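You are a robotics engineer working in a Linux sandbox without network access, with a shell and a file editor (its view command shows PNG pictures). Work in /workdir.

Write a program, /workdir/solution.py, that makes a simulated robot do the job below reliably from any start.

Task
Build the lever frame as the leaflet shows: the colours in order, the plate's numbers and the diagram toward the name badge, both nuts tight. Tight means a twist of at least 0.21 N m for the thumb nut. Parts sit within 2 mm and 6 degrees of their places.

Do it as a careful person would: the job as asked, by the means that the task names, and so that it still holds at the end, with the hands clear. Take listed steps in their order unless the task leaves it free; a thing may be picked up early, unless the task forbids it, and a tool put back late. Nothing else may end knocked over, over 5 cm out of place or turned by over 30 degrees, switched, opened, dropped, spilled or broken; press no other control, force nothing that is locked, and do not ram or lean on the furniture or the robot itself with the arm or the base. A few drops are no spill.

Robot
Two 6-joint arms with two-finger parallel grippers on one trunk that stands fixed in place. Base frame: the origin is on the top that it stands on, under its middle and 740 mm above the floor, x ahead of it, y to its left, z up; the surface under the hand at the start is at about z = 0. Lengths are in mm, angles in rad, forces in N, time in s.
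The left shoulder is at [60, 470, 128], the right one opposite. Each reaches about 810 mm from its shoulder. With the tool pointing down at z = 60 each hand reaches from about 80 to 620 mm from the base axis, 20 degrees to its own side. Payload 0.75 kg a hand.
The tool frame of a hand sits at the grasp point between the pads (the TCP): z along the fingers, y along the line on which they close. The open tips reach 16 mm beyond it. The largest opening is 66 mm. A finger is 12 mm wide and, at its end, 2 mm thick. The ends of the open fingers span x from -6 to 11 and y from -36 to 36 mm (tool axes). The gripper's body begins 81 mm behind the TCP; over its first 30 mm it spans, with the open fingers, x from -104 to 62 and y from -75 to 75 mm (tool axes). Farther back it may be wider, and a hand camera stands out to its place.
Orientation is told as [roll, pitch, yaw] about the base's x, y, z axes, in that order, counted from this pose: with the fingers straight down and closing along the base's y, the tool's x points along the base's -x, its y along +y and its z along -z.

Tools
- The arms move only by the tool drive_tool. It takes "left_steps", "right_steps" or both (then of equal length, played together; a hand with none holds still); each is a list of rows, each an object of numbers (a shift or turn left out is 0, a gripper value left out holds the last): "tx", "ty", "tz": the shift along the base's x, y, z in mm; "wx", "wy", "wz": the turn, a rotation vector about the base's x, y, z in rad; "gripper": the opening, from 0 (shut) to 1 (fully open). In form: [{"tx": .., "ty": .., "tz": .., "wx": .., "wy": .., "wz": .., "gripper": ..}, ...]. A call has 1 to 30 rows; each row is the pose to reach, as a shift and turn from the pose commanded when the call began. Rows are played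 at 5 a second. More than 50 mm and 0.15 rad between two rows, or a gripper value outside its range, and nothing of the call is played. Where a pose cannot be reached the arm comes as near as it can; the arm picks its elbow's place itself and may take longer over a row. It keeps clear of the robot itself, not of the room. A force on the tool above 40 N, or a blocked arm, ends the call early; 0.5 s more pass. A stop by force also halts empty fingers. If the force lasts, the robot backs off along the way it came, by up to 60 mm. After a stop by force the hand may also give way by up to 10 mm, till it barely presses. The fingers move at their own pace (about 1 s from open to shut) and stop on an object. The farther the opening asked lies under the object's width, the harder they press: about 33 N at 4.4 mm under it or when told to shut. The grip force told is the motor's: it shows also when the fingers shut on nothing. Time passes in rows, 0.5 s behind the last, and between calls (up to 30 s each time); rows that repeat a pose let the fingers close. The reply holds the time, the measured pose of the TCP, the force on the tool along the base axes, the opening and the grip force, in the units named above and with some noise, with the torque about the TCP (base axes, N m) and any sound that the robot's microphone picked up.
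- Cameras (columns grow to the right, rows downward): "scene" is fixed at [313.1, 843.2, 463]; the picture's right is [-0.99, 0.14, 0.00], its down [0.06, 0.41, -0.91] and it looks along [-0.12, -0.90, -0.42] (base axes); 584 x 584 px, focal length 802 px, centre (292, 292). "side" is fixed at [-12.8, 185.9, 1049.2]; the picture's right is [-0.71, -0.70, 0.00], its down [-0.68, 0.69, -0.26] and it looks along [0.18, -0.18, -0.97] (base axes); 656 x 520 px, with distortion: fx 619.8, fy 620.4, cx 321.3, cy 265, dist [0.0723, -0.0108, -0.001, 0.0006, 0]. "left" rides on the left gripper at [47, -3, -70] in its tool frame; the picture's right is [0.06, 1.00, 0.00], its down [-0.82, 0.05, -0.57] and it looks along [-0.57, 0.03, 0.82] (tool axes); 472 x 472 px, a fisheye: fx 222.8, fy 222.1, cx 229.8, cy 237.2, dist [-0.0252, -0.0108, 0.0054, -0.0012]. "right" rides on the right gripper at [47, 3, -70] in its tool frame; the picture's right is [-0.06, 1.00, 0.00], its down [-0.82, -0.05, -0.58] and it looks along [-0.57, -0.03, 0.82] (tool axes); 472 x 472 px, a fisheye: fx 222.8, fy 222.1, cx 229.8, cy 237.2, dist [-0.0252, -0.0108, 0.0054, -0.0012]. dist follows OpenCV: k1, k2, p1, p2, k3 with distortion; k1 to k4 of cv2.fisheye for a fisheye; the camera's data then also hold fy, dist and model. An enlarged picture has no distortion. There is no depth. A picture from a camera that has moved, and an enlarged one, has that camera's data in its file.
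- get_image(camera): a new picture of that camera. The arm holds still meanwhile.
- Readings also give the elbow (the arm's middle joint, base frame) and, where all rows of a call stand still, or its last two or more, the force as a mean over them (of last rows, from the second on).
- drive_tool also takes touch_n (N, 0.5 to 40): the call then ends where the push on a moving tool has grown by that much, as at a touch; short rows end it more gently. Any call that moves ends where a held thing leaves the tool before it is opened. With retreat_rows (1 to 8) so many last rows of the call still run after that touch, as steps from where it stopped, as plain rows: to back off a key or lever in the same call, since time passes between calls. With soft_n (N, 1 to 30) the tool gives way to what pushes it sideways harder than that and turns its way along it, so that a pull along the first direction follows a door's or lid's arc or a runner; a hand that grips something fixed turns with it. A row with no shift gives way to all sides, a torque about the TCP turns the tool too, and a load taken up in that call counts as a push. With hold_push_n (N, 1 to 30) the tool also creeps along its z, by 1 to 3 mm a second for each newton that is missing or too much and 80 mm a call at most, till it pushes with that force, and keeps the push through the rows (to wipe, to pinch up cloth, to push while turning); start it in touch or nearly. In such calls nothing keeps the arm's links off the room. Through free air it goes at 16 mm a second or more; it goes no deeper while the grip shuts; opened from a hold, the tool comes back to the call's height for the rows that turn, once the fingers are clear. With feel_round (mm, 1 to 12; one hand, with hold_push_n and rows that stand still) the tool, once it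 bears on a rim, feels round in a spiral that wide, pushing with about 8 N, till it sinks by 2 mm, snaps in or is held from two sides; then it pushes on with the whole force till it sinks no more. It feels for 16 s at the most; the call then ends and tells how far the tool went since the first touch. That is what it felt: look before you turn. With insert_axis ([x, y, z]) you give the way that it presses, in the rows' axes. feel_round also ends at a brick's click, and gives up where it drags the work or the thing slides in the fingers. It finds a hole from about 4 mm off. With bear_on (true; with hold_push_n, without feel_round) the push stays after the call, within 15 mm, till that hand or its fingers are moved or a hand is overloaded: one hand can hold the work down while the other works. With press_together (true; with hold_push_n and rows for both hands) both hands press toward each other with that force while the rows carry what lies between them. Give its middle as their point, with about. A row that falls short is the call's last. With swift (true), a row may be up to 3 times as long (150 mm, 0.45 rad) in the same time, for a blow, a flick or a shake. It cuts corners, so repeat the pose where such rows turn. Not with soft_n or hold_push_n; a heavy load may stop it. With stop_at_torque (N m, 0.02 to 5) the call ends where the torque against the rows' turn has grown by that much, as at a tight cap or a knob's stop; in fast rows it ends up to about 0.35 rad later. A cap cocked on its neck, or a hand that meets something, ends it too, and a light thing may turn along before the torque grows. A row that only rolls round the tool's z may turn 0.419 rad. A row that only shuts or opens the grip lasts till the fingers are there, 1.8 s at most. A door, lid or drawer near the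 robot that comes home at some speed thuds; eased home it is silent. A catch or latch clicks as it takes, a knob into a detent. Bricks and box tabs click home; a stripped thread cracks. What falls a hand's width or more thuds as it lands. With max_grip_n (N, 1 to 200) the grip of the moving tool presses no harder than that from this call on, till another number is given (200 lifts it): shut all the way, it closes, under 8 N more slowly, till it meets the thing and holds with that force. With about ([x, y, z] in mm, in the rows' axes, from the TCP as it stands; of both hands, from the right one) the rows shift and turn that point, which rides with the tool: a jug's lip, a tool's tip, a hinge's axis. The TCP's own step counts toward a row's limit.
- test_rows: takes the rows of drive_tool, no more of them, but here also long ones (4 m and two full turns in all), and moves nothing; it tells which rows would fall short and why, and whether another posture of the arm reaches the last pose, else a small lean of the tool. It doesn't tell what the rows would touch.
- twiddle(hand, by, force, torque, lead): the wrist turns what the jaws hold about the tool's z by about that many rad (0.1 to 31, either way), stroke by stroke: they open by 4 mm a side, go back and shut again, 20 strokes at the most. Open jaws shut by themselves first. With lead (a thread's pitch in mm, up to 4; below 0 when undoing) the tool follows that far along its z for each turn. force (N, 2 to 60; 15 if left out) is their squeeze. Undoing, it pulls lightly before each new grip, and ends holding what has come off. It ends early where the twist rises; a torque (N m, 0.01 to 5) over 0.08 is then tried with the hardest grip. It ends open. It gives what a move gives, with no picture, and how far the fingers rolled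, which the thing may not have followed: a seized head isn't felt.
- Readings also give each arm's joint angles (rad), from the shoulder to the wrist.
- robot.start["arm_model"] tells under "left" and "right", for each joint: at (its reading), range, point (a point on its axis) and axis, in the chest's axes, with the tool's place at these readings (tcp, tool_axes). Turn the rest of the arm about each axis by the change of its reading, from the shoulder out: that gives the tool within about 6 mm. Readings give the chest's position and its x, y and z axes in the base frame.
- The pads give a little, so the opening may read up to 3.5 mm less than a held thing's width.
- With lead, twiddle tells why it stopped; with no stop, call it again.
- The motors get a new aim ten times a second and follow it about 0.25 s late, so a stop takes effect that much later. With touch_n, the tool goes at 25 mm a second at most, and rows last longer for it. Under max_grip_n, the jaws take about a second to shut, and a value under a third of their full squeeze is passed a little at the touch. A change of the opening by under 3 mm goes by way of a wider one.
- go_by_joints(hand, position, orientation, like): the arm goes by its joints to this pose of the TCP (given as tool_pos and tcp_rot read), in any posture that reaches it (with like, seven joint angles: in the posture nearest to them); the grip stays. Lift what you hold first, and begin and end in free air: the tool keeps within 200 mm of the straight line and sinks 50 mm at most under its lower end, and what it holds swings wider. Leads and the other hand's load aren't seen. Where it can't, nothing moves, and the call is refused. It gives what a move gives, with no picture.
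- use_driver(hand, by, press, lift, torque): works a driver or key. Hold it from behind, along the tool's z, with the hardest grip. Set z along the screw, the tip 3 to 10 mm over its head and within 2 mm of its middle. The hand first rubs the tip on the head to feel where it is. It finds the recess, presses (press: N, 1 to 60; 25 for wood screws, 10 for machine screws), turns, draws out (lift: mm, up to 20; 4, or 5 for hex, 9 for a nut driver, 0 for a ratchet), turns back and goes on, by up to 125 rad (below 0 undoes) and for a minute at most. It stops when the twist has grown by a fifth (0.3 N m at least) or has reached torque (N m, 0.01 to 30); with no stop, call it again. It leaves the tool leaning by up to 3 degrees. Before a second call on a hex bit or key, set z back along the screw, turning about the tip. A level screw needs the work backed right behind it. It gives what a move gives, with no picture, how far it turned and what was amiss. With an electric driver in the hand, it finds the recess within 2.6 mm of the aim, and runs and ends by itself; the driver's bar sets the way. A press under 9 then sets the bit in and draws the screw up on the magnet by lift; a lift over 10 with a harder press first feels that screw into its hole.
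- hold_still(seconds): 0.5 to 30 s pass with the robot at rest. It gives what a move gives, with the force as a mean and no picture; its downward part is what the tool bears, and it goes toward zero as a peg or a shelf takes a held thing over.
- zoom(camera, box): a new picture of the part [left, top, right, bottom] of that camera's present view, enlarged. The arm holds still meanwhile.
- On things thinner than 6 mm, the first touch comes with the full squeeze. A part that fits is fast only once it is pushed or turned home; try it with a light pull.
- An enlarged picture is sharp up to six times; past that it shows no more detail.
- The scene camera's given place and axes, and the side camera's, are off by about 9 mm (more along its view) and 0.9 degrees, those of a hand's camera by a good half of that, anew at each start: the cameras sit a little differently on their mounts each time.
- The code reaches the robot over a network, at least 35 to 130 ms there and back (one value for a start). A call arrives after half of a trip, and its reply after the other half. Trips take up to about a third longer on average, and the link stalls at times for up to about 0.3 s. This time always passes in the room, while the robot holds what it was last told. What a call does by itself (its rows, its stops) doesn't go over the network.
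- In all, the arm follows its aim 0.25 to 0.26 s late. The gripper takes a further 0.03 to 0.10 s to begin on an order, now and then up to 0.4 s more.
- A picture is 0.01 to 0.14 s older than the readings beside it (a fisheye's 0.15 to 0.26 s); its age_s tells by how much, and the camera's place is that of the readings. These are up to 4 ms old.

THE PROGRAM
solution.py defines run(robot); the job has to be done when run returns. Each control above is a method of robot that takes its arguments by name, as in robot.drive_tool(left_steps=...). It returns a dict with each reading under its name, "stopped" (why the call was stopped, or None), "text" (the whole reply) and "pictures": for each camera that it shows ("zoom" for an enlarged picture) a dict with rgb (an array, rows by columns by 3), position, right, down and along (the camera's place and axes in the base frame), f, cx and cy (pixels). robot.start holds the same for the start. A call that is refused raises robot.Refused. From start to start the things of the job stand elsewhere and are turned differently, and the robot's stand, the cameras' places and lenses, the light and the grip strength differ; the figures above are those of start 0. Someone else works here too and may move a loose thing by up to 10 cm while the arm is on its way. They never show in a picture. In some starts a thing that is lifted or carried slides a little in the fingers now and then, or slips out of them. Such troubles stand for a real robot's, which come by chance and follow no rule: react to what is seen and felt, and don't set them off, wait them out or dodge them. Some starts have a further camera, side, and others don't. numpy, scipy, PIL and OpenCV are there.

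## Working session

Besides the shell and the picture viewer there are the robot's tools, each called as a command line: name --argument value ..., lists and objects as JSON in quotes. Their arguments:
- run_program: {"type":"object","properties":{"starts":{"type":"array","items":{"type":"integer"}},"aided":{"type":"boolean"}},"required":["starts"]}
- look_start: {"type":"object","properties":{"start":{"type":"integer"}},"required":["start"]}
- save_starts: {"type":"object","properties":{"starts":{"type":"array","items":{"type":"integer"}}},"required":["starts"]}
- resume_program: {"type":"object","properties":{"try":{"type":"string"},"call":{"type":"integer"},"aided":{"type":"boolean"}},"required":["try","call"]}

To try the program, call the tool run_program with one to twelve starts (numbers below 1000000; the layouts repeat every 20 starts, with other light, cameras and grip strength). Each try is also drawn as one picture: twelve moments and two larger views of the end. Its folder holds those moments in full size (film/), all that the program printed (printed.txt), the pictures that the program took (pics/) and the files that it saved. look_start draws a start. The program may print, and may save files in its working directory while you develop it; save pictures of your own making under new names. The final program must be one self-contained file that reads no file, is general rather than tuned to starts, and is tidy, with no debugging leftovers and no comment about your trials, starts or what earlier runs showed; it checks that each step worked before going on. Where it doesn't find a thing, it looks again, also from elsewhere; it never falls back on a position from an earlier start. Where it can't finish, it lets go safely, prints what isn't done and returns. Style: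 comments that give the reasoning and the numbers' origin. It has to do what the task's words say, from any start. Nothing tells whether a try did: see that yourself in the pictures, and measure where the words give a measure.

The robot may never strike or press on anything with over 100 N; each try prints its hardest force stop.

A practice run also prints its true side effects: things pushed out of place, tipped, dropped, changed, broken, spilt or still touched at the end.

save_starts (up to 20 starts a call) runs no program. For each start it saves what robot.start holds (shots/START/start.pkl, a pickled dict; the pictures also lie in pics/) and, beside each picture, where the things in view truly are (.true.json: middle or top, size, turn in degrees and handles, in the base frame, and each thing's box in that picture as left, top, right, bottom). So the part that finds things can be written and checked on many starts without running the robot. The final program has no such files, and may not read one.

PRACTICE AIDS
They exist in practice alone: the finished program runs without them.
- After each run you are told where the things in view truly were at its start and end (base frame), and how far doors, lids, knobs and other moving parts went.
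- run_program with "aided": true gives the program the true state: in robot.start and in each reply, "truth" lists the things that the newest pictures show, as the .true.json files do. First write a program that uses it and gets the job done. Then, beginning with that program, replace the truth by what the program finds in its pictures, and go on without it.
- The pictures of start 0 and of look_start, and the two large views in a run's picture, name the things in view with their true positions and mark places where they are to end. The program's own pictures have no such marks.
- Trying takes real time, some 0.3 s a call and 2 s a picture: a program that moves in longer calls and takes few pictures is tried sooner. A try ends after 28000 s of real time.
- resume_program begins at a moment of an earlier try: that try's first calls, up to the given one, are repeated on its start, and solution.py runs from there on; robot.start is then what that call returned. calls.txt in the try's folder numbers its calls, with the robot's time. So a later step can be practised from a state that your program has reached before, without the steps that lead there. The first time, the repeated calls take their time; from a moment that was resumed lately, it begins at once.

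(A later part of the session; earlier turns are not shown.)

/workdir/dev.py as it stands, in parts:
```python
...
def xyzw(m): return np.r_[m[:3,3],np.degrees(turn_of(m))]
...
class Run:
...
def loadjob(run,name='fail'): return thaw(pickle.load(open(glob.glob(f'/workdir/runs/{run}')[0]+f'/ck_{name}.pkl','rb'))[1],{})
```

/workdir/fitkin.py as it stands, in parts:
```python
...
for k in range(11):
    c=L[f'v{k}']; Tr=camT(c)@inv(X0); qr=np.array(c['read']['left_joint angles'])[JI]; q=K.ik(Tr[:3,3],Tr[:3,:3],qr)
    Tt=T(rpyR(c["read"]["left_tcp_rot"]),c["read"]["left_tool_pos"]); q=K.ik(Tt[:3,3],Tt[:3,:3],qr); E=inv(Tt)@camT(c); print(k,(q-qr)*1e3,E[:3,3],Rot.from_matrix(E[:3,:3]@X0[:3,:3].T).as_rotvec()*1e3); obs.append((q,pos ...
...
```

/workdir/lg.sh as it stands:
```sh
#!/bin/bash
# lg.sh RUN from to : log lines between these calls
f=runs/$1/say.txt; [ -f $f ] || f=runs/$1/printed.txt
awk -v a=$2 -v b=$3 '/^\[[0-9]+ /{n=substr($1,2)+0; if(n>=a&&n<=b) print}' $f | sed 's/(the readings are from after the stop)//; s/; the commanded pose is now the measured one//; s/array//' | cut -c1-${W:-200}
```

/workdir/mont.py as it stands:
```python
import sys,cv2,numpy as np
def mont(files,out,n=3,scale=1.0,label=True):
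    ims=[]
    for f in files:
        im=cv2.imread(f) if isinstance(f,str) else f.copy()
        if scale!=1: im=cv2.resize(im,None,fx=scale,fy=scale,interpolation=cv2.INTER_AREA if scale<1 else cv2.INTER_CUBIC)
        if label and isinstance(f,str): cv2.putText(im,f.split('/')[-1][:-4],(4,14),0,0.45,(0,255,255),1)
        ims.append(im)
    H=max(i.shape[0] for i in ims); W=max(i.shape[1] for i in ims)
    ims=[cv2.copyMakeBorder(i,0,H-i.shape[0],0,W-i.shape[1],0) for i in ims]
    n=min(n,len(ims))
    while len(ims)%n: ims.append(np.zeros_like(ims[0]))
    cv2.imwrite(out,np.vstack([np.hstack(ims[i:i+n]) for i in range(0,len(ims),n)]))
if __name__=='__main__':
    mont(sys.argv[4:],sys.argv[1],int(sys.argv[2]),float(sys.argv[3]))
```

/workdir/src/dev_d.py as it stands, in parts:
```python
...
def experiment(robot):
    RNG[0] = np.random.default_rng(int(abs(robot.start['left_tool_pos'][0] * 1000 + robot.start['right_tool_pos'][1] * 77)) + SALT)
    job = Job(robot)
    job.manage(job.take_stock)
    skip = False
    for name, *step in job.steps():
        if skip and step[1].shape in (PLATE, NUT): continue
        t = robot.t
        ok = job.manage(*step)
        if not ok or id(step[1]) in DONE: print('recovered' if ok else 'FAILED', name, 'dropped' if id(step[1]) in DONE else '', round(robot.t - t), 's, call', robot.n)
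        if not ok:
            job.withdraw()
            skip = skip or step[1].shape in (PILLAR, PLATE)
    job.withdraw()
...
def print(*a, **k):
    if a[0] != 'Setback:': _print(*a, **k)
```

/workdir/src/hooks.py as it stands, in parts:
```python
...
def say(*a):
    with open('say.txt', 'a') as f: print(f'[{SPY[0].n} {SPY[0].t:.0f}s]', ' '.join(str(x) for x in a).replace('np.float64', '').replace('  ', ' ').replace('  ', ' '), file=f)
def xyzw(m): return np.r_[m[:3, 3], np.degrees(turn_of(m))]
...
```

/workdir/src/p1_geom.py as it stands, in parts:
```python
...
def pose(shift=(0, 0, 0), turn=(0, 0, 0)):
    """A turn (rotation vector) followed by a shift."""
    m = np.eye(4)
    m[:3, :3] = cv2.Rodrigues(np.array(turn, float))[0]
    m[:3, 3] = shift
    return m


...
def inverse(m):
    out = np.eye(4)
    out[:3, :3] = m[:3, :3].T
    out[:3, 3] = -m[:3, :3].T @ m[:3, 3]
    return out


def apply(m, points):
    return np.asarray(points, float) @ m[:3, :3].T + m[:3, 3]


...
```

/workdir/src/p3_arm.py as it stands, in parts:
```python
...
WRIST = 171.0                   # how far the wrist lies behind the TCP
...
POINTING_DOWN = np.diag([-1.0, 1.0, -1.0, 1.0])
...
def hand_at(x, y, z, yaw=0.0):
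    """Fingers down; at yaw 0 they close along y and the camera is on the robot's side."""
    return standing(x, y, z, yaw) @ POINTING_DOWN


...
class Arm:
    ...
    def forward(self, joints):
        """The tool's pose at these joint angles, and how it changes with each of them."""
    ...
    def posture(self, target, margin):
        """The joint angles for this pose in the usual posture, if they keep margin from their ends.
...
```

```bash
cd /workdir; W=190 ./lg.sh 032_start7 125 172 | grep -v "  base\|checkpoint" | head -30
```

```text
[130 180s] gap 4.7 [-0.6 -0.2 0.3 -0.3 0.3 0.5]
[135 190s] sight black lever 0.91 [-1.4 0.3 0.6 0.2 0.5 -0.4] 4.7
[140 198s] sight black lever 0.84 [ 0. -1.2 -0. -1. -0.1 -0.1] 4.7
[141 198s] SEAT black lever [ 0.2 -1.4 0.4 -0.8 -0.5 0.1]
[145 201s] CONFIRM black lever 0.89 [ 0.2 -0.7 0.3 -0.1 0.2 0. ] 0.3
[145 201s] STEP set_lever brown lever
[147 206s] check brown lever 0.84 [-0.1 -1.3 0.7 -0. 0.1 -0.4]
[150 211s] gap 4.9 [-0.4 -0.4 0.1 -0.1 0.1 0.2]
[154 223s] TROUBLE the left arm cannot reach [277. -9. 254.] ('thought', ([321., 389., 39., -0., 0., -90.]), 'true', [([324.0, 387.0, 99.0], -90.0, 0), ([278.0, -6.0, 218.0], -76.0, 3)], 'ba
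[156 225s] TROUBLE the left arm cannot reach [277. -9. 254.] ('thought', ([321., 389., 39., -0., 0., -90.]), 'true', [([278.0, -6.0, 218.0], -76.0, 3)], 'base', [([285.0, 51.0, 36.0], -76.0,
[158 227s] TROUBLE the left arm cannot reach [277. -9. 254.] ('thought', ([321., 389., 39., -0., 0., -90.]), 'true', [([278.0, -6.0, 218.0], -76.0, 3)], 'base', [([285.0, 51.0, 36.0], -76.0,
[160 229s] TROUBLE the left arm cannot reach [278. -9. 254.] ('thought', ([321., 389., 39., -0., 0., -90.]), 'true', [([278.0, -6.0, 218.0], -76.0, 3)], 'base', [([285.0, 51.0, 36.0], -76.0,
[162 232s] TROUBLE the left arm cannot reach [278. -9. 254.] ('thought', ([321., 389., 39., -0., 0., -90.]), 'true', [([278.0, -6.0, 218.0], -76.0, 3)], 'base', [([285.0, 51.0, 36.0], -76.0,
[164 234s] TROUBLE the left arm cannot reach [278. -9. 254.] ('thought', ([321., 389., 39., -0., 0., -90.]), 'true', [([278.0, -6.0, 218.0], -76.0, 3)], 'base', [([285.0, 51.0, 36.0], -76.0,
[166 236s] TROUBLE the left arm cannot reach [278. -9. 254.] ('thought', ([321., 389., 39., -0., 0., -90.]), 'true', [([278.0, -7.0, 217.0], -76.0, 3)], 'base', [([285.0, 51.0, 36.0], -76.0,
[168 238s] TROUBLE the left arm cannot reach [278. -9. 254.] ('thought', ([321., 389., 39., -0., 0., -90.]), 'true', [([278.0, -7.0, 217.0], -76.0, 3)], 'base', [([285.0, 51.0, 36.0], -76.0,
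[169 239s] TROUBLE the left arm cannot reach [278. -10. 254.] 
[170 240s] TROUBLE the left arm cannot reach [278. -10. 254.] 
[172 242s] TROUBLE the left arm cannot reach [278. -10. 254.] 
```

```bash
cd /workdir; W=170 ./lg.sh 032_start6 612 800 | grep -v "  base\|checkpoint\|spot" | head -90
```

```text
[612 916s] STEP set_plate plate
[614 919s] check plate 0.89 [-0.9 0.2 -1.4 0. -0.2 -0.1]
[621 927s] gap 49.3 [-1.1 -0.5 0. -0.3 -0.3 -0.4]
[627 935s] sight plate 0.86 [ 2. 0.5 -3.8 0.3 -2.5 -0.8] 49.3
[630 938s] DROP plate [209. 38. 161. 1. -1. -94.]
[631 939s] TROUBLE fake slip ('thought', ([239., 32., 164., 0., -0., -93.]), 'true', [([159.0, 43.0, 3.0], -92.0, 180)], 'base', [([262.0, 30.0, 36.0], -91.0, 0)])
[638 951s] check diagram 0.0 [0. 0. 0. 0. 0. 0.]
[639 951s] check nut 0.84 [ 1.7 -0.7 -1. 0.1 0. -0.8]
[654 996s]   examine 0.75 475 [167. 41. 0. -1. -1. 87.] 1
[654 996s]   examine 0.75 476 [167. 41. 0. 1. -1. -93.] 2
[654 996s]   examine 0.75 478 [167. 41. 0. 1. -1. -93.] 2
[654 996s]   examine 0.75 477 [167. 41. 0. -1. -1. 87.] 2
[654 996s] FOUND plate [167. 41.4 0.2 1.2 -1.3 -93.1]
[657 1006s] check plate 0.78 [-1.8 -0.6 -1.1 -0.2 -0.4 0.1]
[661 1012s] gap 49.5 [-1.1 0.4 -1. 0. -0.7 -0. ]
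[665 1017s] sight plate 0.8 [ 1.9 0.5 -4.2 -0.1 -3.5 -0.9] 49.5
[669 1020s] sight plate 0.82 [ 0. 0. -0.2 0. -0.2 -0. ] 49.5
[671 1022s] over [ -0.3 -0.1 141.9 -0. -0. -0.2]
[673 1024s] sight plate 0.79 [ 0. -0. -0.1 0. -0.1 0. ] 49.5
[673 1024s] PAST 139.0 0 [ -3.5 -3.6 132.2 -0. -0.3 -0.1] -6.2
[678 1030s] sight plate 0.72 [-0.1 0. -0.2 -0. -0.2 0. ] 49.5
[678 1030s] SLIDE [ -4. -3.3 121.3 0.2 0. -0.3] 121.4
[683 1035s] sight plate 0.76 [ 0.1 -0. -0. 0. -0.1 0. ] 49.5
[683 1035s] SLIDE [ -5.2 -3.1 111.2 0.2 0.2 -0.4] 111.7
[688 1040s] sight plate 0.75 [-0. -0. -0.2 0. -0.2 0. ] 49.5
[688 1040s] SLIDE [ -5.3 -3.4 101.3 0.1 0.1 0.1] 101.6
[692 1044s] sight plate 0.71 [-0. -0. -0.1 -0.1 -0.1 0. ] 49.5
[692 1044s] SLIDE [-5.5 -2. 92.2 0.4 0.3 -0.4] 93.0
[697 1048s] sight plate 0.67 [-0. -0. -0.1 0. -0.1 0. ] 49.5
[697 1048s] SLIDE [-4.6 -3.3 88.2 0.3 0.2 -0.1] 88.7
[699 1049s] sight plate 0.68 [ 0. 0. -0. -0. -0.1 -0. ] 49.5
[708 1058s] over [-0.1 -0.5 74.5 -0.1 0.1 0. ]
[710 1060s] sight plate 0.69 [ 0. -0.1 -0.2 -0.1 -0.2 0.1] 49.5
[710 1060s] PAST 72.0 0 [-5.1 -3.4 70.7 0.1 -0.1 -0.1] -1.0
[712 1066s] sight plate 0.68 [ 0.1 -0.1 -0.5 0. -0.5 0.2] 49.5
[712 1066s] PAST 72.0 2.5 [-5.4 -2.8 70.8 0.5 -0.1 0. ] -0.7
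[715 1069s] sight plate 0.68 [-0. -0. 0.2 -0. 0.2 -0. ] 49.5
[721 1074s] over [-0.4 0.1 74.8 -0.3 -0. 0.1]
[723 1076s] sight plate 0.71 [-0. 0. -0.1 0. -0.2 0. ] 49.5
[723 1076s] PAST 72.0 0 [-4.6 -3.4 71.3 0.1 -0. -0.1] -0.6
[725 1082s] sight plate 0.66 [ 0.1 -0.1 -0.5 -0. -0.5 0.1] 49.5
[725 1082s] PAST 72.0 2.5 [-5.1 -3.4 71.2 0.4 -0.1 0. ] -0.4
[728 1084s] sight plate 0.67 [-0.1 0.1 0.1 0.2 0.1 -0. ] 49.5
[736 1092s] over [-0.4 0. 75. -0.1 -0.1 0. ]
[738 1094s] sight plate 0.67 [ 0.2 -0. -0.3 -0.1 -0.4 0.1] 49.5
[738 1094s] PAST 72.0 0 [-5. -2.7 71.3 0.1 0. -0. ] -0.7
[740 1100s] sight plate 0.65 [ 0. -0.1 -0.2 0. -0.3 0.1] 49.5
[740 1100s] PAST 72.0 2.5 [-5.1 -2.4 71.3 0.3 0. -0.1] -0.6
[743 1102s] sight plate 0.69 [-0.2 0.1 -0.2 0.1 -0.1 -0. ] 49.5
[745 1104s] over [ 0.2 -0.2 76.1 -0.1 -0.2 -0.2]
[747 1106s] sight plate 0.65 [-0.2 0. -0.4 0.1 -0.4 -0. ] 49.5
[747 1106s] PAST 72.0 0 [-5.3 -2.9 71.3 0.3 0. -0.3] -0.5
[749 1112s] sight plate 0.65 [ 0.3 -0.1 -0.4 -0.1 -0.6 0.1] 49.5
[749 1112s] PAST 72.0 2.5 [-5.4 -3.3 71.2 0.1 0. 0.3] -0.8
[752 1115s] sight plate 0.71 [ 0.1 0. -0.1 0.1 0. -0. ] 49.5
[754 1116s] over [-0.1 0.3 76.4 0.2 0.3 -0.1]
[756 1118s] sight plate 0.68 [-0. 0. 0. -0. -0.2 0. ] 49.5
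[756 1118s] PAST 72.0 0 [-5. -2.6 71.3 0.1 0. 0.1] -0.7
[758 1124s] sight plate 0.69 [ 0.1 -0. -0.5 -0. -0.5 0. ] 49.5
[758 1124s] PAST 72.0 2.5 [-5.4 -2.6 71.5 0.4 0. 0.4] -0.3
[761 1128s] TROUBLE the plate does not slip on ('thought', ([250., 30., 77., -0., -0., -91.]), 'true', [([240.0, 34.0, 80.0], -91.0, 180), ([240.0, 30.0, 70.0], -91.0, 13
[767 1140s] check diagram 0.0 [0. 0. 0. 0. 0. 0.]
[768 1140s] check nut 0.83 [ 1.5 0.4 -1.2 0.1 0. 0.1]
```

```bash
cd /workdir; for d in runs/030_* runs/032_*; do f=$d/say.txt; [ -f $f ] && grep -A6 "STEP set_plate" $f | grep -m1 "sight plate" | awk -v d=${d#runs/} '{print d, $0}'; done | cut -c1-120; cat > ta.py <<'EOF'
from dev import *
r=Run('032_start7')
for n,name,k,o in r.replies:
    if 149<=n<=156: print(n,name,o['left_tool_pos'],o['left_joint angles'],o['stopped'],o['text'][-200:].replace('\n',' ') if n==153 else '')
for m in r.moves:
    if 149<=m['n']<=156: print(m['n'],m['goal'],m['joints'],m['k'],m['sag'])
job=loadjob('032_start7','trouble153'); print(job.left.offsets)
EOF
python3 ta.py | cut -c1-330
```

```text
030_start31 [375 702s] sight plate 0.9 [ 1.5 -0.4 0.8 -0.1 0. 0.2] 49.5
030_start32 [273 410s] sight plate 0.88 [-0.5 -0.5 -0.8 -0.1 0. 0.2] 49.3
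030_start36 [268 405s] sight plate 0.87 [-0.2 -0.2 -7. -0.1 -5.3 0.2] 49.3
030_start39 [271 417s] sight plate 0.88 [-0.7 -0.2 -0.4 -0.1 -0.2 0.3] 49.4
030_start44 [268 413s] sight plate 0.89 [-0.9 0.1 -0.5 -0.1 0.1 -0.3] 49.5
030_start45 [278 410s] sight plate 0.89 [ 1.2 -0.2 0.4 -0. -0.3 -0.2] 49.4
030_start46 [329 484s] sight plate 0.89 [ 1.3 0. 1. -0.1 -0.1 -0.3] 49.4
030_start47 [260 389s] sight plate 0.84 [-0.9 -0.3 -0.6 -0.1 -0.2 0.1] 49.4
030_start48 [284 409s] sight plate 0.88 [ 0.4 -0.1 0.3 -0.1 0.1 -0.2] 49.6
030_start49 [263 405s] sight plate 0.9 [ 0.2 -0.2 -7.6 -0.2 -6.2 0.1] 49.5
032_start0 [377 603s] sight plate 0.88 [-0.7 -0.1 -0.6 -0.1 -0.2 0.1] 49.4
032_start5 [442 778s] sight plate 0.88 [ 0.6 0. 1.1 0. 0. -0.3] 49.3
032_start6 [627 935s] sight plate 0.86 [ 2. 0.5 -3.8 0.3 -2.5 -0.8] 49.3
149 drive_tool [325.3, 386.7, 102.1] [0.316, -0.176, 0.0, 2.203, -0.019, 1.103, 0.335] None 
150 drive_tool [325.6, 386.4, 102.2] [0.316, -0.176, 0.0, 2.203, -0.017, 1.101, 0.335] None 
151 drive_tool [324.9, 387.4, 116.8] [0.314, -0.197, 0.0, 2.171, -0.017, 1.159, 0.332] None 
152 drive_tool [326.8, 386.5, 134.8] [0.316, -0.215, 0.0, 2.124, -0.017, 1.222, 0.332] None 
153 drive_tool [277.3, -8.0, 252.9] [1.157, 0.794, 0.0, 0.229, -0.04, 2.053, 1.407] None 9] right_elbow: [47.5, -481.2, 432.6] left joints allow a turn about the tool's z of: [4.363, -1.571] chest position: [0.1, -0.1, 128.0] chest axes: [[1.0, 0.0, 0.0], [0.0, 1.0, 0.0], [0.0, 0.0, 1.0]]
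154 hold_still [277.5, -8.5, 253.2] [1.157, 0.799, 0.0, 0.216, -0.04, 2.056, 1.41] None 
155 hold_still [277.5, -8.5, 253.2] [1.157, 0.801, 0.0, 0.215, -0.04, 2.056, 1.41] None 
156 hold_still [277.5, -8.5, 253.2] [1.157, 0.801, 0.0, 0.215, -0.04, 2.056, 1.41] None 
149 [ 0.32 -0.18  2.2  -0.02  1.1   0.34] [ 0.32 -0.18  2.2  -0.02  1.11  0.34] {'pace': 10} [-0.    0.03  0.01 -0.   -0.03  0.  ]
151 [ 0.32 -0.2   2.16 -0.02  1.16  0.34] [ 0.32 -0.2   2.17 -0.02  1.16  0.33] {'pace': 6, 'rest': 0} [ 0.    0.03  0.01 -0.   -0.02  0.01]
152 [ 0.32 -0.22  2.13 -0.02  1.22  0.34] [ 0.32 -0.22  2.12 -0.02  1.23  0.33] {'pace': 20} [ 0.    0.03  0.01 -0.   -0.03  0.01]
153 [ 1.16  0.58  0.97 -0.04  1.53  1.43] [ 0.32 -0.22  2.12 -0.02  1.23  0.33] {'pace': 35, 'grip': None, 'rest': 2} [ 0.    0.03  0.01 -0.   -0.03  0.01]
[-0.02 -0.    0.    0.02  0.02 -0.03]
```

```bash
cd /workdir; cat > ta.py <<'EOF'
from dev import *
r=Run('032_start7')
job=loadjob('032_start7','trouble153'); a=job.left
for q in (0.1,0.2,0.25,0.3,0.4,0.5,0.6,0.7,0.8,1.0):
    j=a.joints.copy(); j[2]=q; print(q, round(np.linalg.norm(apply(a.forward(j)[0],(0,0,-WRIST))-a.points[1]),1),end='; ')
print(a.limits)
print('aim',xyzw(a.aim@POINTING_DOWN),np.linalg.norm(apply(a.aim,(0,0,-WRIST))-a.points[1]),'read',xyzw(a.read@POINTING_DOWN),np.linalg.norm(apply(a.read,(0,0,-WRIST))-a.points[1]))
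print(a.sag,a.usual_sag,a.bias)
print([ (n,o['left_tool_pos']) for n,name,k,o in r.replies[:2]])
print([o['text'][:300] for n,name,k,o in r.replies if n==153])
EOF
python3 ta.py | cut -c1-500; grep -n "^15[0-9] " runs/032_start7/calls.txt | head -5
```

```text
0.1 616.8; 0.2 616.1; 0.25 615.2; 0.3 614.0; 0.4 610.2; 0.5 605.0; 0.6 598.3; 0.7 590.0; 0.8 580.3; 1.0 556.5; [[-3.05  3.05]
 [-1.82  1.22]
 [ 0.03  3.11]
 [-3.05  3.05]
 [-1.83  2.2 ]
 [-3.05  3.05]]
aim [329.75 384.19 136.11   0.3   -2.43   0.87] 329.2265453943366 read [277.29  -8.59 253.92  -3.12  -3.04  15.44] 593.3700936651799
[ 0.    0.03  0.01 -0.   -0.03  0.01] [ 0.    0.03  0.02 -0.   -0.02  0.  ] [ 0.01  0.59 -1.02]
[(1, [375.0, 182.4, 215.9]), (3, [374.9, 182.5, 215.8])]
['time: 221.7\nleft_tool_pos: [277.3, -8.0, 252.9]\nleft_tcp_rot: [-0.061, -0.045, 0.271]\nleft_ft_force: [-0.6, 1.8, -0.9]\nleft_ft_torque: [-0.08, -0.04, -0.06]\nleft_finger_gap: 4.9\nleft_grasp_force: 33.1\nleft_joint angles: [1.157, 0.794, 0.0, 0.229, -0.04, 2.053, 1.407]\nleft_elbow: [162.9, 235.4, 296.9']
150:150 211.0 s drive_tool
151:151 212.2 s drive_tool
152:152 213.1 s drive_tool
153:153 221.7 s drive_tool
154:154 222.8 s hold_still
```

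```bash
cd /workdir; cat > ta.py <<'EOF'
from dev import *
job=loadjob('032_start7','trouble153'); a=job.left
q=np.array([1.157,0.794,0.229,-0.04,2.053,1.407])
m=a.forward(q)[0]; print(xyzw(m@POINTING_DOWN),xyzw(a.read@POINTING_DOWN))
print(apply(inverse(a.home_tool),a.points)); print(a.axes@a.home_tool[:3,:3]); print(a.home)
print(np.linalg.svd(a.forward(q)[1]*np.array([1,1,1,200,200,200])[:,None])[1])
for e in (0.1,0.2,0.3,0.4,0.5,0.6,0.7):
    j=q.copy(); j[2]=e; m,J=a.forward(j); print(e,round(np.linalg.det(J)/1e6,2),[round(np.linalg.norm(apply(m,(0,0,-w))-a.points[1]),1) for w in (171,186,200)])
EOF
python3 ta.py | cut -c1-200| sed 's/np.float64//g'
```

```text
[277.74  -7.72 252.92  -3.03  -3.04  15.5 ] [277.29  -8.59 253.92  -3.12  -3.04  15.44]
[[ 314.38  284.26  143.09]
 [ 314.96  284.83   95.1 ]
 [ 222.05  201.04 -184.06]
 [  74.01   66.94 -194.44]
 [  -0.01   -0.01 -199.73]
 [   0.04   -0.06  -94.91]]
[[-0.01 -0.01  1.  ]
 [-0.67  0.74  0.  ]
 [-0.67  0.74  0.  ]
 [ 0.74  0.67  0.05]
 [-0.67  0.74  0.  ]
 [-0.   -0.   -1.  ]]
[ 0.74  0.24  1.29 -0.    1.62  0.73]
[659.54 605.   300.48 186.87 160.47   3.08]
0.1 -3.81 [(593.7), (599.5), (605.3)]
0.2 0.17 [(593.0), (599.6), (606.0)]
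0.3 4.42 [(590.9), (598.2), (605.2)]
0.4 8.82 [(587.3), (595.2), (602.9)]
0.5 13.26 [(582.3), (590.8), (599.0)]
0.6 17.62 [(575.8), (584.9), (593.7)]
0.7 21.79 [(567.8), (577.6), (586.9)]
```

```bash
cd /workdir; grep -n "WRIST\|LONGEST" src_old*/p*.py | cut -c1-150 | head -30
```

```text
src_old1/p3_arm.py:9:WRIST = 171.0                   # how far the wrist lies behind the TCP
src_old1/p3_arm.py:10:LONGEST_REACH = 596.0           # from shoulder to wrist; at 606 the elbow is straight
src_old1/p3_arm.py:109:        wrist = apply(target, (0, 0, -WRIST))
src_old1/p3_arm.py:110:        return inside.all() and np.linalg.norm(wrist - self.points[1]) < LONGEST_REACH
src_old2/p3_arm.py:9:WRIST = 171.0                   # how far the wrist lies behind the TCP
src_old2/p3_arm.py:10:LONGEST_REACH = 596.0           # from shoulder to wrist; at 606 the elbow is straight
src_old2/p3_arm.py:108:        wrist = apply(target, (0, 0, -WRIST))
src_old2/p3_arm.py:109:        return inside.all() and np.linalg.norm(wrist - self.points[1]) < LONGEST_REACH
src_old3/p3_arm.py:9:WRIST = 171.0                   # how far the wrist lies behind the TCP
src_old3/p3_arm.py:10:LONGEST_REACH = 596.0           # from shoulder to wrist; at 606 the elbow is straight
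src_old3/p3_arm.py:110:        wrist = apply(target, (0, 0, -WRIST))
src_old3/p3_arm.py:112:        if not inside.all() or reach > LONGEST_REACH:
src_old4/p3_arm.py:9:WRIST = 171.0                   # how far the wrist lies behind the TCP
src_old4/p3_arm.py:10:LONGEST_REACH = 596.0           # from shoulder to wrist; at 606 the elbow is straight
src_old4/p3_arm.py:114:        wrist = apply(target, (0, 0, -WRIST))
src_old4/p3_arm.py:116:        if not inside.all() or reach > LONGEST_REACH:
src_old5/p3_arm.py:9:WRIST = 171.0                   # how far the wrist lies behind the TCP
src_old5/p3_arm.py:10:LONGEST_REACH = 596.0           # from shoulder to wrist; at 606 the elbow is straight
src_old5/p3_arm.py:121:        wrist = apply(target, (0, 0, -WRIST))
src_old5/p3_arm.py:123:        if not inside.all() or reach > LONGEST_REACH:
src_old6/p3_arm.py:9:WRIST = 171.0                   # how far the wrist lies behind the TCP
src_old6/p3_arm.py:10:LONGEST_REACH = 596.0           # from shoulder to wrist; at 606 the elbow is straight
src_old6/p3_arm.py:128:        reach = np.linalg.norm(apply(target, (0, 0, -WRIST)) - self.points[1])
src_old6/p3_arm.py:129:        joints = self.posture(target, 0.1) if reach < LONGEST_REACH else None
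```

```bash
cd /workdir; cat > ta.py <<'EOF'
from dev import *
for d in sorted(glob.glob('runs/030_*')+glob.glob('runs/029_*')):
    r=Run(os.path.basename(d)); out=[]
    for side in ('left','right'):
        ms=[m for m in r.moves if m['side']==side]; m=min(ms,key=lambda m:m['goal'][2])
        n,_,_,o=min(r.replies,key=lambda x:x[3][side+'_joint angles'][3])
        out.append(f"{side} goal {m['goal'][2]:.2f} at {m['tool'][:3,3].round()} n{m['n']} read {o[side+'_joint angles'][3]:.2f}")
    print(d[5:],*out)
EOF
python3 ta.py | cut -c1-200| sed 's/np.float64//g'
```

```text
Traceback (most recent call last):
  File "/workdir/ta.py", line 6, in <module>
    n,_,_,o=min(r.replies,key=lambda x:x[3][side+'_joint angles'][3])
            ~~~^^^^^^^^^^^^^^^^^^^^^^^^^^^^^^^^^^^^^^^^^^^^^^^^^^^^^^
  File "/workdir/ta.py", line 6, in <lambda>
    n,_,_,o=min(r.replies,key=lambda x:x[3][side+'_joint angles'][3])
                                       ~~~~^^^^^^^^^^^^^^^^^^^^^^
KeyError: 'left_joint angles'
```

```bash
cd /workdir; sed -i "s/min(r.replies,key/min([x for x in r.replies if 'left_joint angles' in x[3]],key/" ta.py; python3 ta.py | cut -c1-200| sed 's/np.float64//g'
```

```text
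029_start32 left goal 0.62 at [299. -22. 163.] n185 read 0.59 right goal 0.54 at [268.  -4. 227.] n322 read 0.55
029_start33 left goal 0.36 at [275. -42. 167.] n227 read 0.23 right goal 0.72 at [292.  22. 150.] n22 read 0.71
029_start34 left goal 0.62 at [169.  17.  91.] n118 read 0.62 right goal 0.72 at [289.  20. 151.] n22 read 0.73
029_start35 left goal 0.83 at [231. -29. 165.] n188 read 0.83 right goal 0.72 at [293.  19. 152.] n22 read 0.72
029_start36 left goal 0.88 at [274.  -7. 162.] n185 read 0.87 right goal 0.72 at [290.  20. 151.] n22 read 0.73
029_start37 left goal 0.88 at [265.  -8. 167.] n183 read 0.87 right goal 0.72 at [291.  20. 149.] n22 read 0.73
029_start38 left goal 0.78 at [264. -19. 168.] n229 read 0.78 right goal 0.72 at [292.  20. 152.] n22 read 0.71
029_start39 left goal 0.47 at [161. -52. 155.] n325 read 0.50 right goal 0.70 at [273.   4. 169.] n492 read 0.66
029_start40 left goal 0.58 at [258. -40. 162.] n191 read 0.57 right goal 0.72 at [290.  21. 152.] n22 read 0.70
029_start41 left goal 0.54 at [293. -23. 178.] n216 read 0.52 right goal 0.72 at [290.  20. 149.] n22 read 0.74
029_start42 left goal 0.58 at [275. -36. 164.] n272 read 0.56 right goal 0.72 at [290.  20. 152.] n22 read 0.72
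029_start44 left goal 0.47 at [259. -46. 164.] n182 read 0.46 right goal 0.61 at [247. -16. 187.] n305 read 0.57
030_start31 left goal 0.57 at [286. -31. 163.] n286 read 0.55 right goal 0.72 at [292.  21. 152.] n22 read 0.68
030_start32 left goal 0.64 at [300. -17. 158.] n184 read 0.64 right goal 0.72 at [295.  -2. 208.] n315 read 0.69
030_start34 left goal 0.70 at [284. -19. 163.] n176 read 0.71 right goal 0.72 at [291.  20. 150.] n22 read 0.74
030_start36 left goal 0.83 at [278. -11. 166.] n185 read 0.82 right goal 0.72 at [289.  20. 151.] n22 read 0.74
030_start39 left goal 0.74 at [269. -24. 167.] n189 read 0.73 right goal 0.72 at [291.  20. 151.] n22 read 0.72
030_start40 left goal 0.48 at [264. -44. 169.] n231 read 0.41 right goal 0.72 at [291.  20. 153.] n22 read 0.72
030_start44 left goal 0.49 at [257. -47. 164.] n185 read 0.48 right goal 0.72 at [291.  21. 151.] n22 read 0.72
030_start45 left goal 0.75 at [270. -23. 166.] n187 read 0.73 right goal 0.72 at [290.  21. 152.] n22 read 0.73
030_start46 left goal 0.57 at [254. -57. 149.] n184 read 0.55 right goal 0.72 at [290.  20. 150.] n22 read 0.72
030_start47 left goal 0.63 at [289. -24. 166.] n177 read 0.61 right goal 0.72 at [291.  21. 152.] n22 read 0.71
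030_start48 left goal 0.78 at [262. -23. 168.] n192 read 0.78 right goal 0.72 at [291.  22. 150.] n22 read 0.70
030_start49 left goal 0.63 at [259. -35. 169.] n183 read 0.61 right goal 0.31 at [345. -14. 202.] n406 read 0.27
```

```bash
cd /workdir; cat > ta.py <<'EOF'
from dev import *
ims=[]
for s,n in ((2,142),(3,116),(9,None),(8,None),(10,None),(4,None)):
    r=Run(f'032_start{s}')
    whole=[l['n'] for l in r.looks if l['view'][0].get('model')=='fisheye']
    n=n or whole[-5]
    im=cv2.imread(r.file[n]); cv2.putText(im,f'{s}:{n}',(4,16),0,0.55,(0,255,255),2); ims.append(im)
cv2.imwrite('v/a.png',np.vstack([np.hstack(ims[:3]),np.hstack(ims[3:])]))
EOF
python3 ta.py; for s in 4 10 8; do echo == $s; W=230 ./lg.sh 032_start$s 0 9999 | tac | sed '/DROP/q' | tac | grep -v checkpoint | head -14; done
```

```text
== 4
[195 319s] DROP brown lever [278. 374. 67. 1. -2. -75.]
[196 320s] TROUBLE fake slip ('thought', ([209., 375., 153., -0., 0., -75.]), 'true', [([291.0, 378.0, 70.0], -75.0, 16)], 'base', [([271.0, 30.0, 36.0], -86.0, 0)])
[201 326s] check white lever 0.77 [-0. 0.2 0.4 0.1 0.2 -0.8]
== 10
[152 224s] DROP brown lever [299. 284. 83. -1. -3. -94.]
[153 226s] TROUBLE fake slip ('thought', ([265., 180., 152., -0., -2., -93.]), 'true', [([316.0, 412.0, 15.0], 64.0, 101)], 'base', [([276.0, 55.0, 36.0], -92.0, 0)])
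[158 231s] check white lever 0.8 [-0.4 -0.3 -0.1 0.1 -0. -0.6]
[161 233s]  spot lever 1 0.66 100 -> 0.4 0.2 68 [304. -1. 41. -12. 120. 122.]
[162 233s]  spot lever 1 0.5 51 -> 0.46 0.03 47 [274. 190. 21. 12. -5. -93.]
== 8
[183 381s] DROP red lever [278. 85. 63. -4. -7. -94.]
[184 382s] TROUBLE fake slip ('thought', ([281., 94., 45., -2., -6., -99.]), 'true', [([368.0, 72.0, 47.0], -100.0, 101)], 'base', [([288.0, 46.0, 36.0], -99.0, 0)])
[190 390s] check white lever 0.83 [ 1.5 -0. 1.9 -0.3 -0.2 -0. ]
[191 390s] check blue lever 0.82 [ 1. -0.6 1.4 -0.3 -0.2 -0.4]
```

View /workdir/v/a.png

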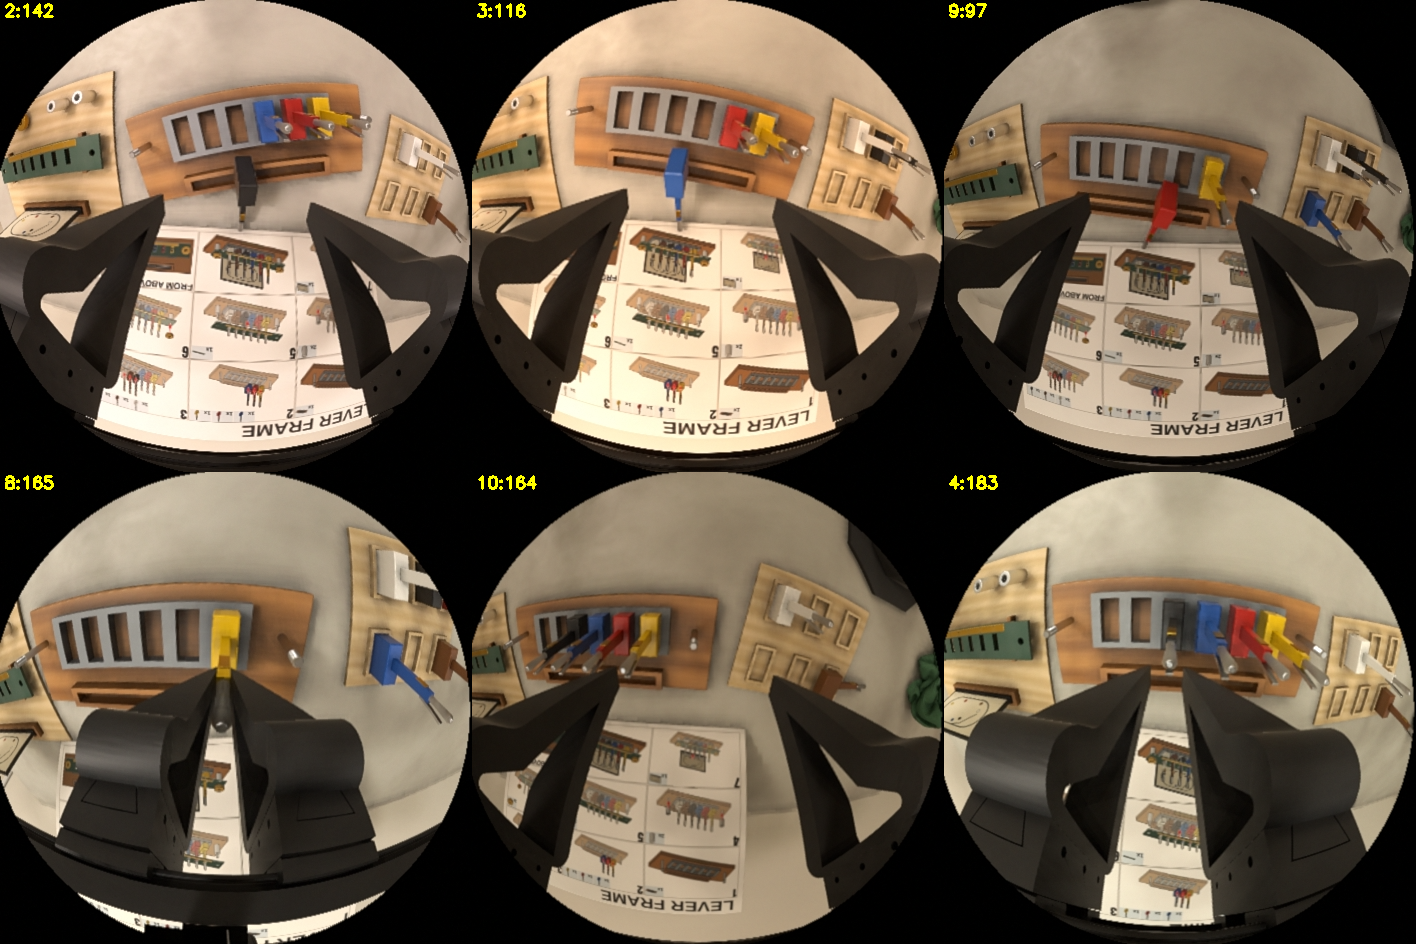

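```bash
cd /workdir; cat > ta.py <<'EOF'
from dev import *
job=loadjob('032_start7','trouble153'); a=job.right
for p,lean in (((204,-391,24),0),((200,-330,24),0),((230,-300,24),0),((205,-220,24),0),((110,-250,20),0),((110,-250,100),0),((110,-250,20),.8),((110,-250,20),-.8),((250,-350,20),.8),((250,-350,20),-.8)):
    t=pose(p,(0,lean,0))@hand_at(0,0,0); j=a.posture(t,0)
    print(p,lean,round(np.linalg.norm(apply(t,(0,0,-171))-a.points[1])),j)
EOF
python3 ta.py
```

```text
(204, -391, 24) 0 177 [ 0.52 -0.37  2.7  -0.06  0.82  0.49]
(200, -330, 24) 0 209 [ 0.81 -0.25  2.6  -0.06  0.8   0.77]
(230, -300, 24) 0 250 [ 0.81 -0.11  2.46 -0.06  0.81  0.77]
(205, -220, 24) 0 297 [ 1.06  0.03  2.29 -0.06  0.84  1.03]
(110, -250, 20) 0 234 [ 1.37 -0.15  2.51 -0.06  0.78  1.33]
(110, -250, 100) 0 267 [ 1.37 -0.34  2.37 -0.06  1.12  1.33]
(110, -250, 20) 0.8 280 [0.87 0.22 2.33 0.54 1.26 0.45]
(110, -250, 20) -0.8 232 [ 1.99  0.11  2.52 -0.9   1.09  2.59]
(250, -350, 20) 0.8 335 [0.37 0.36 2.09 0.19 1.48 0.21]
(250, -350, 20) -0.8 138 [ 1.22 -0.17  2.9  -1.57  0.74  2.53]
```

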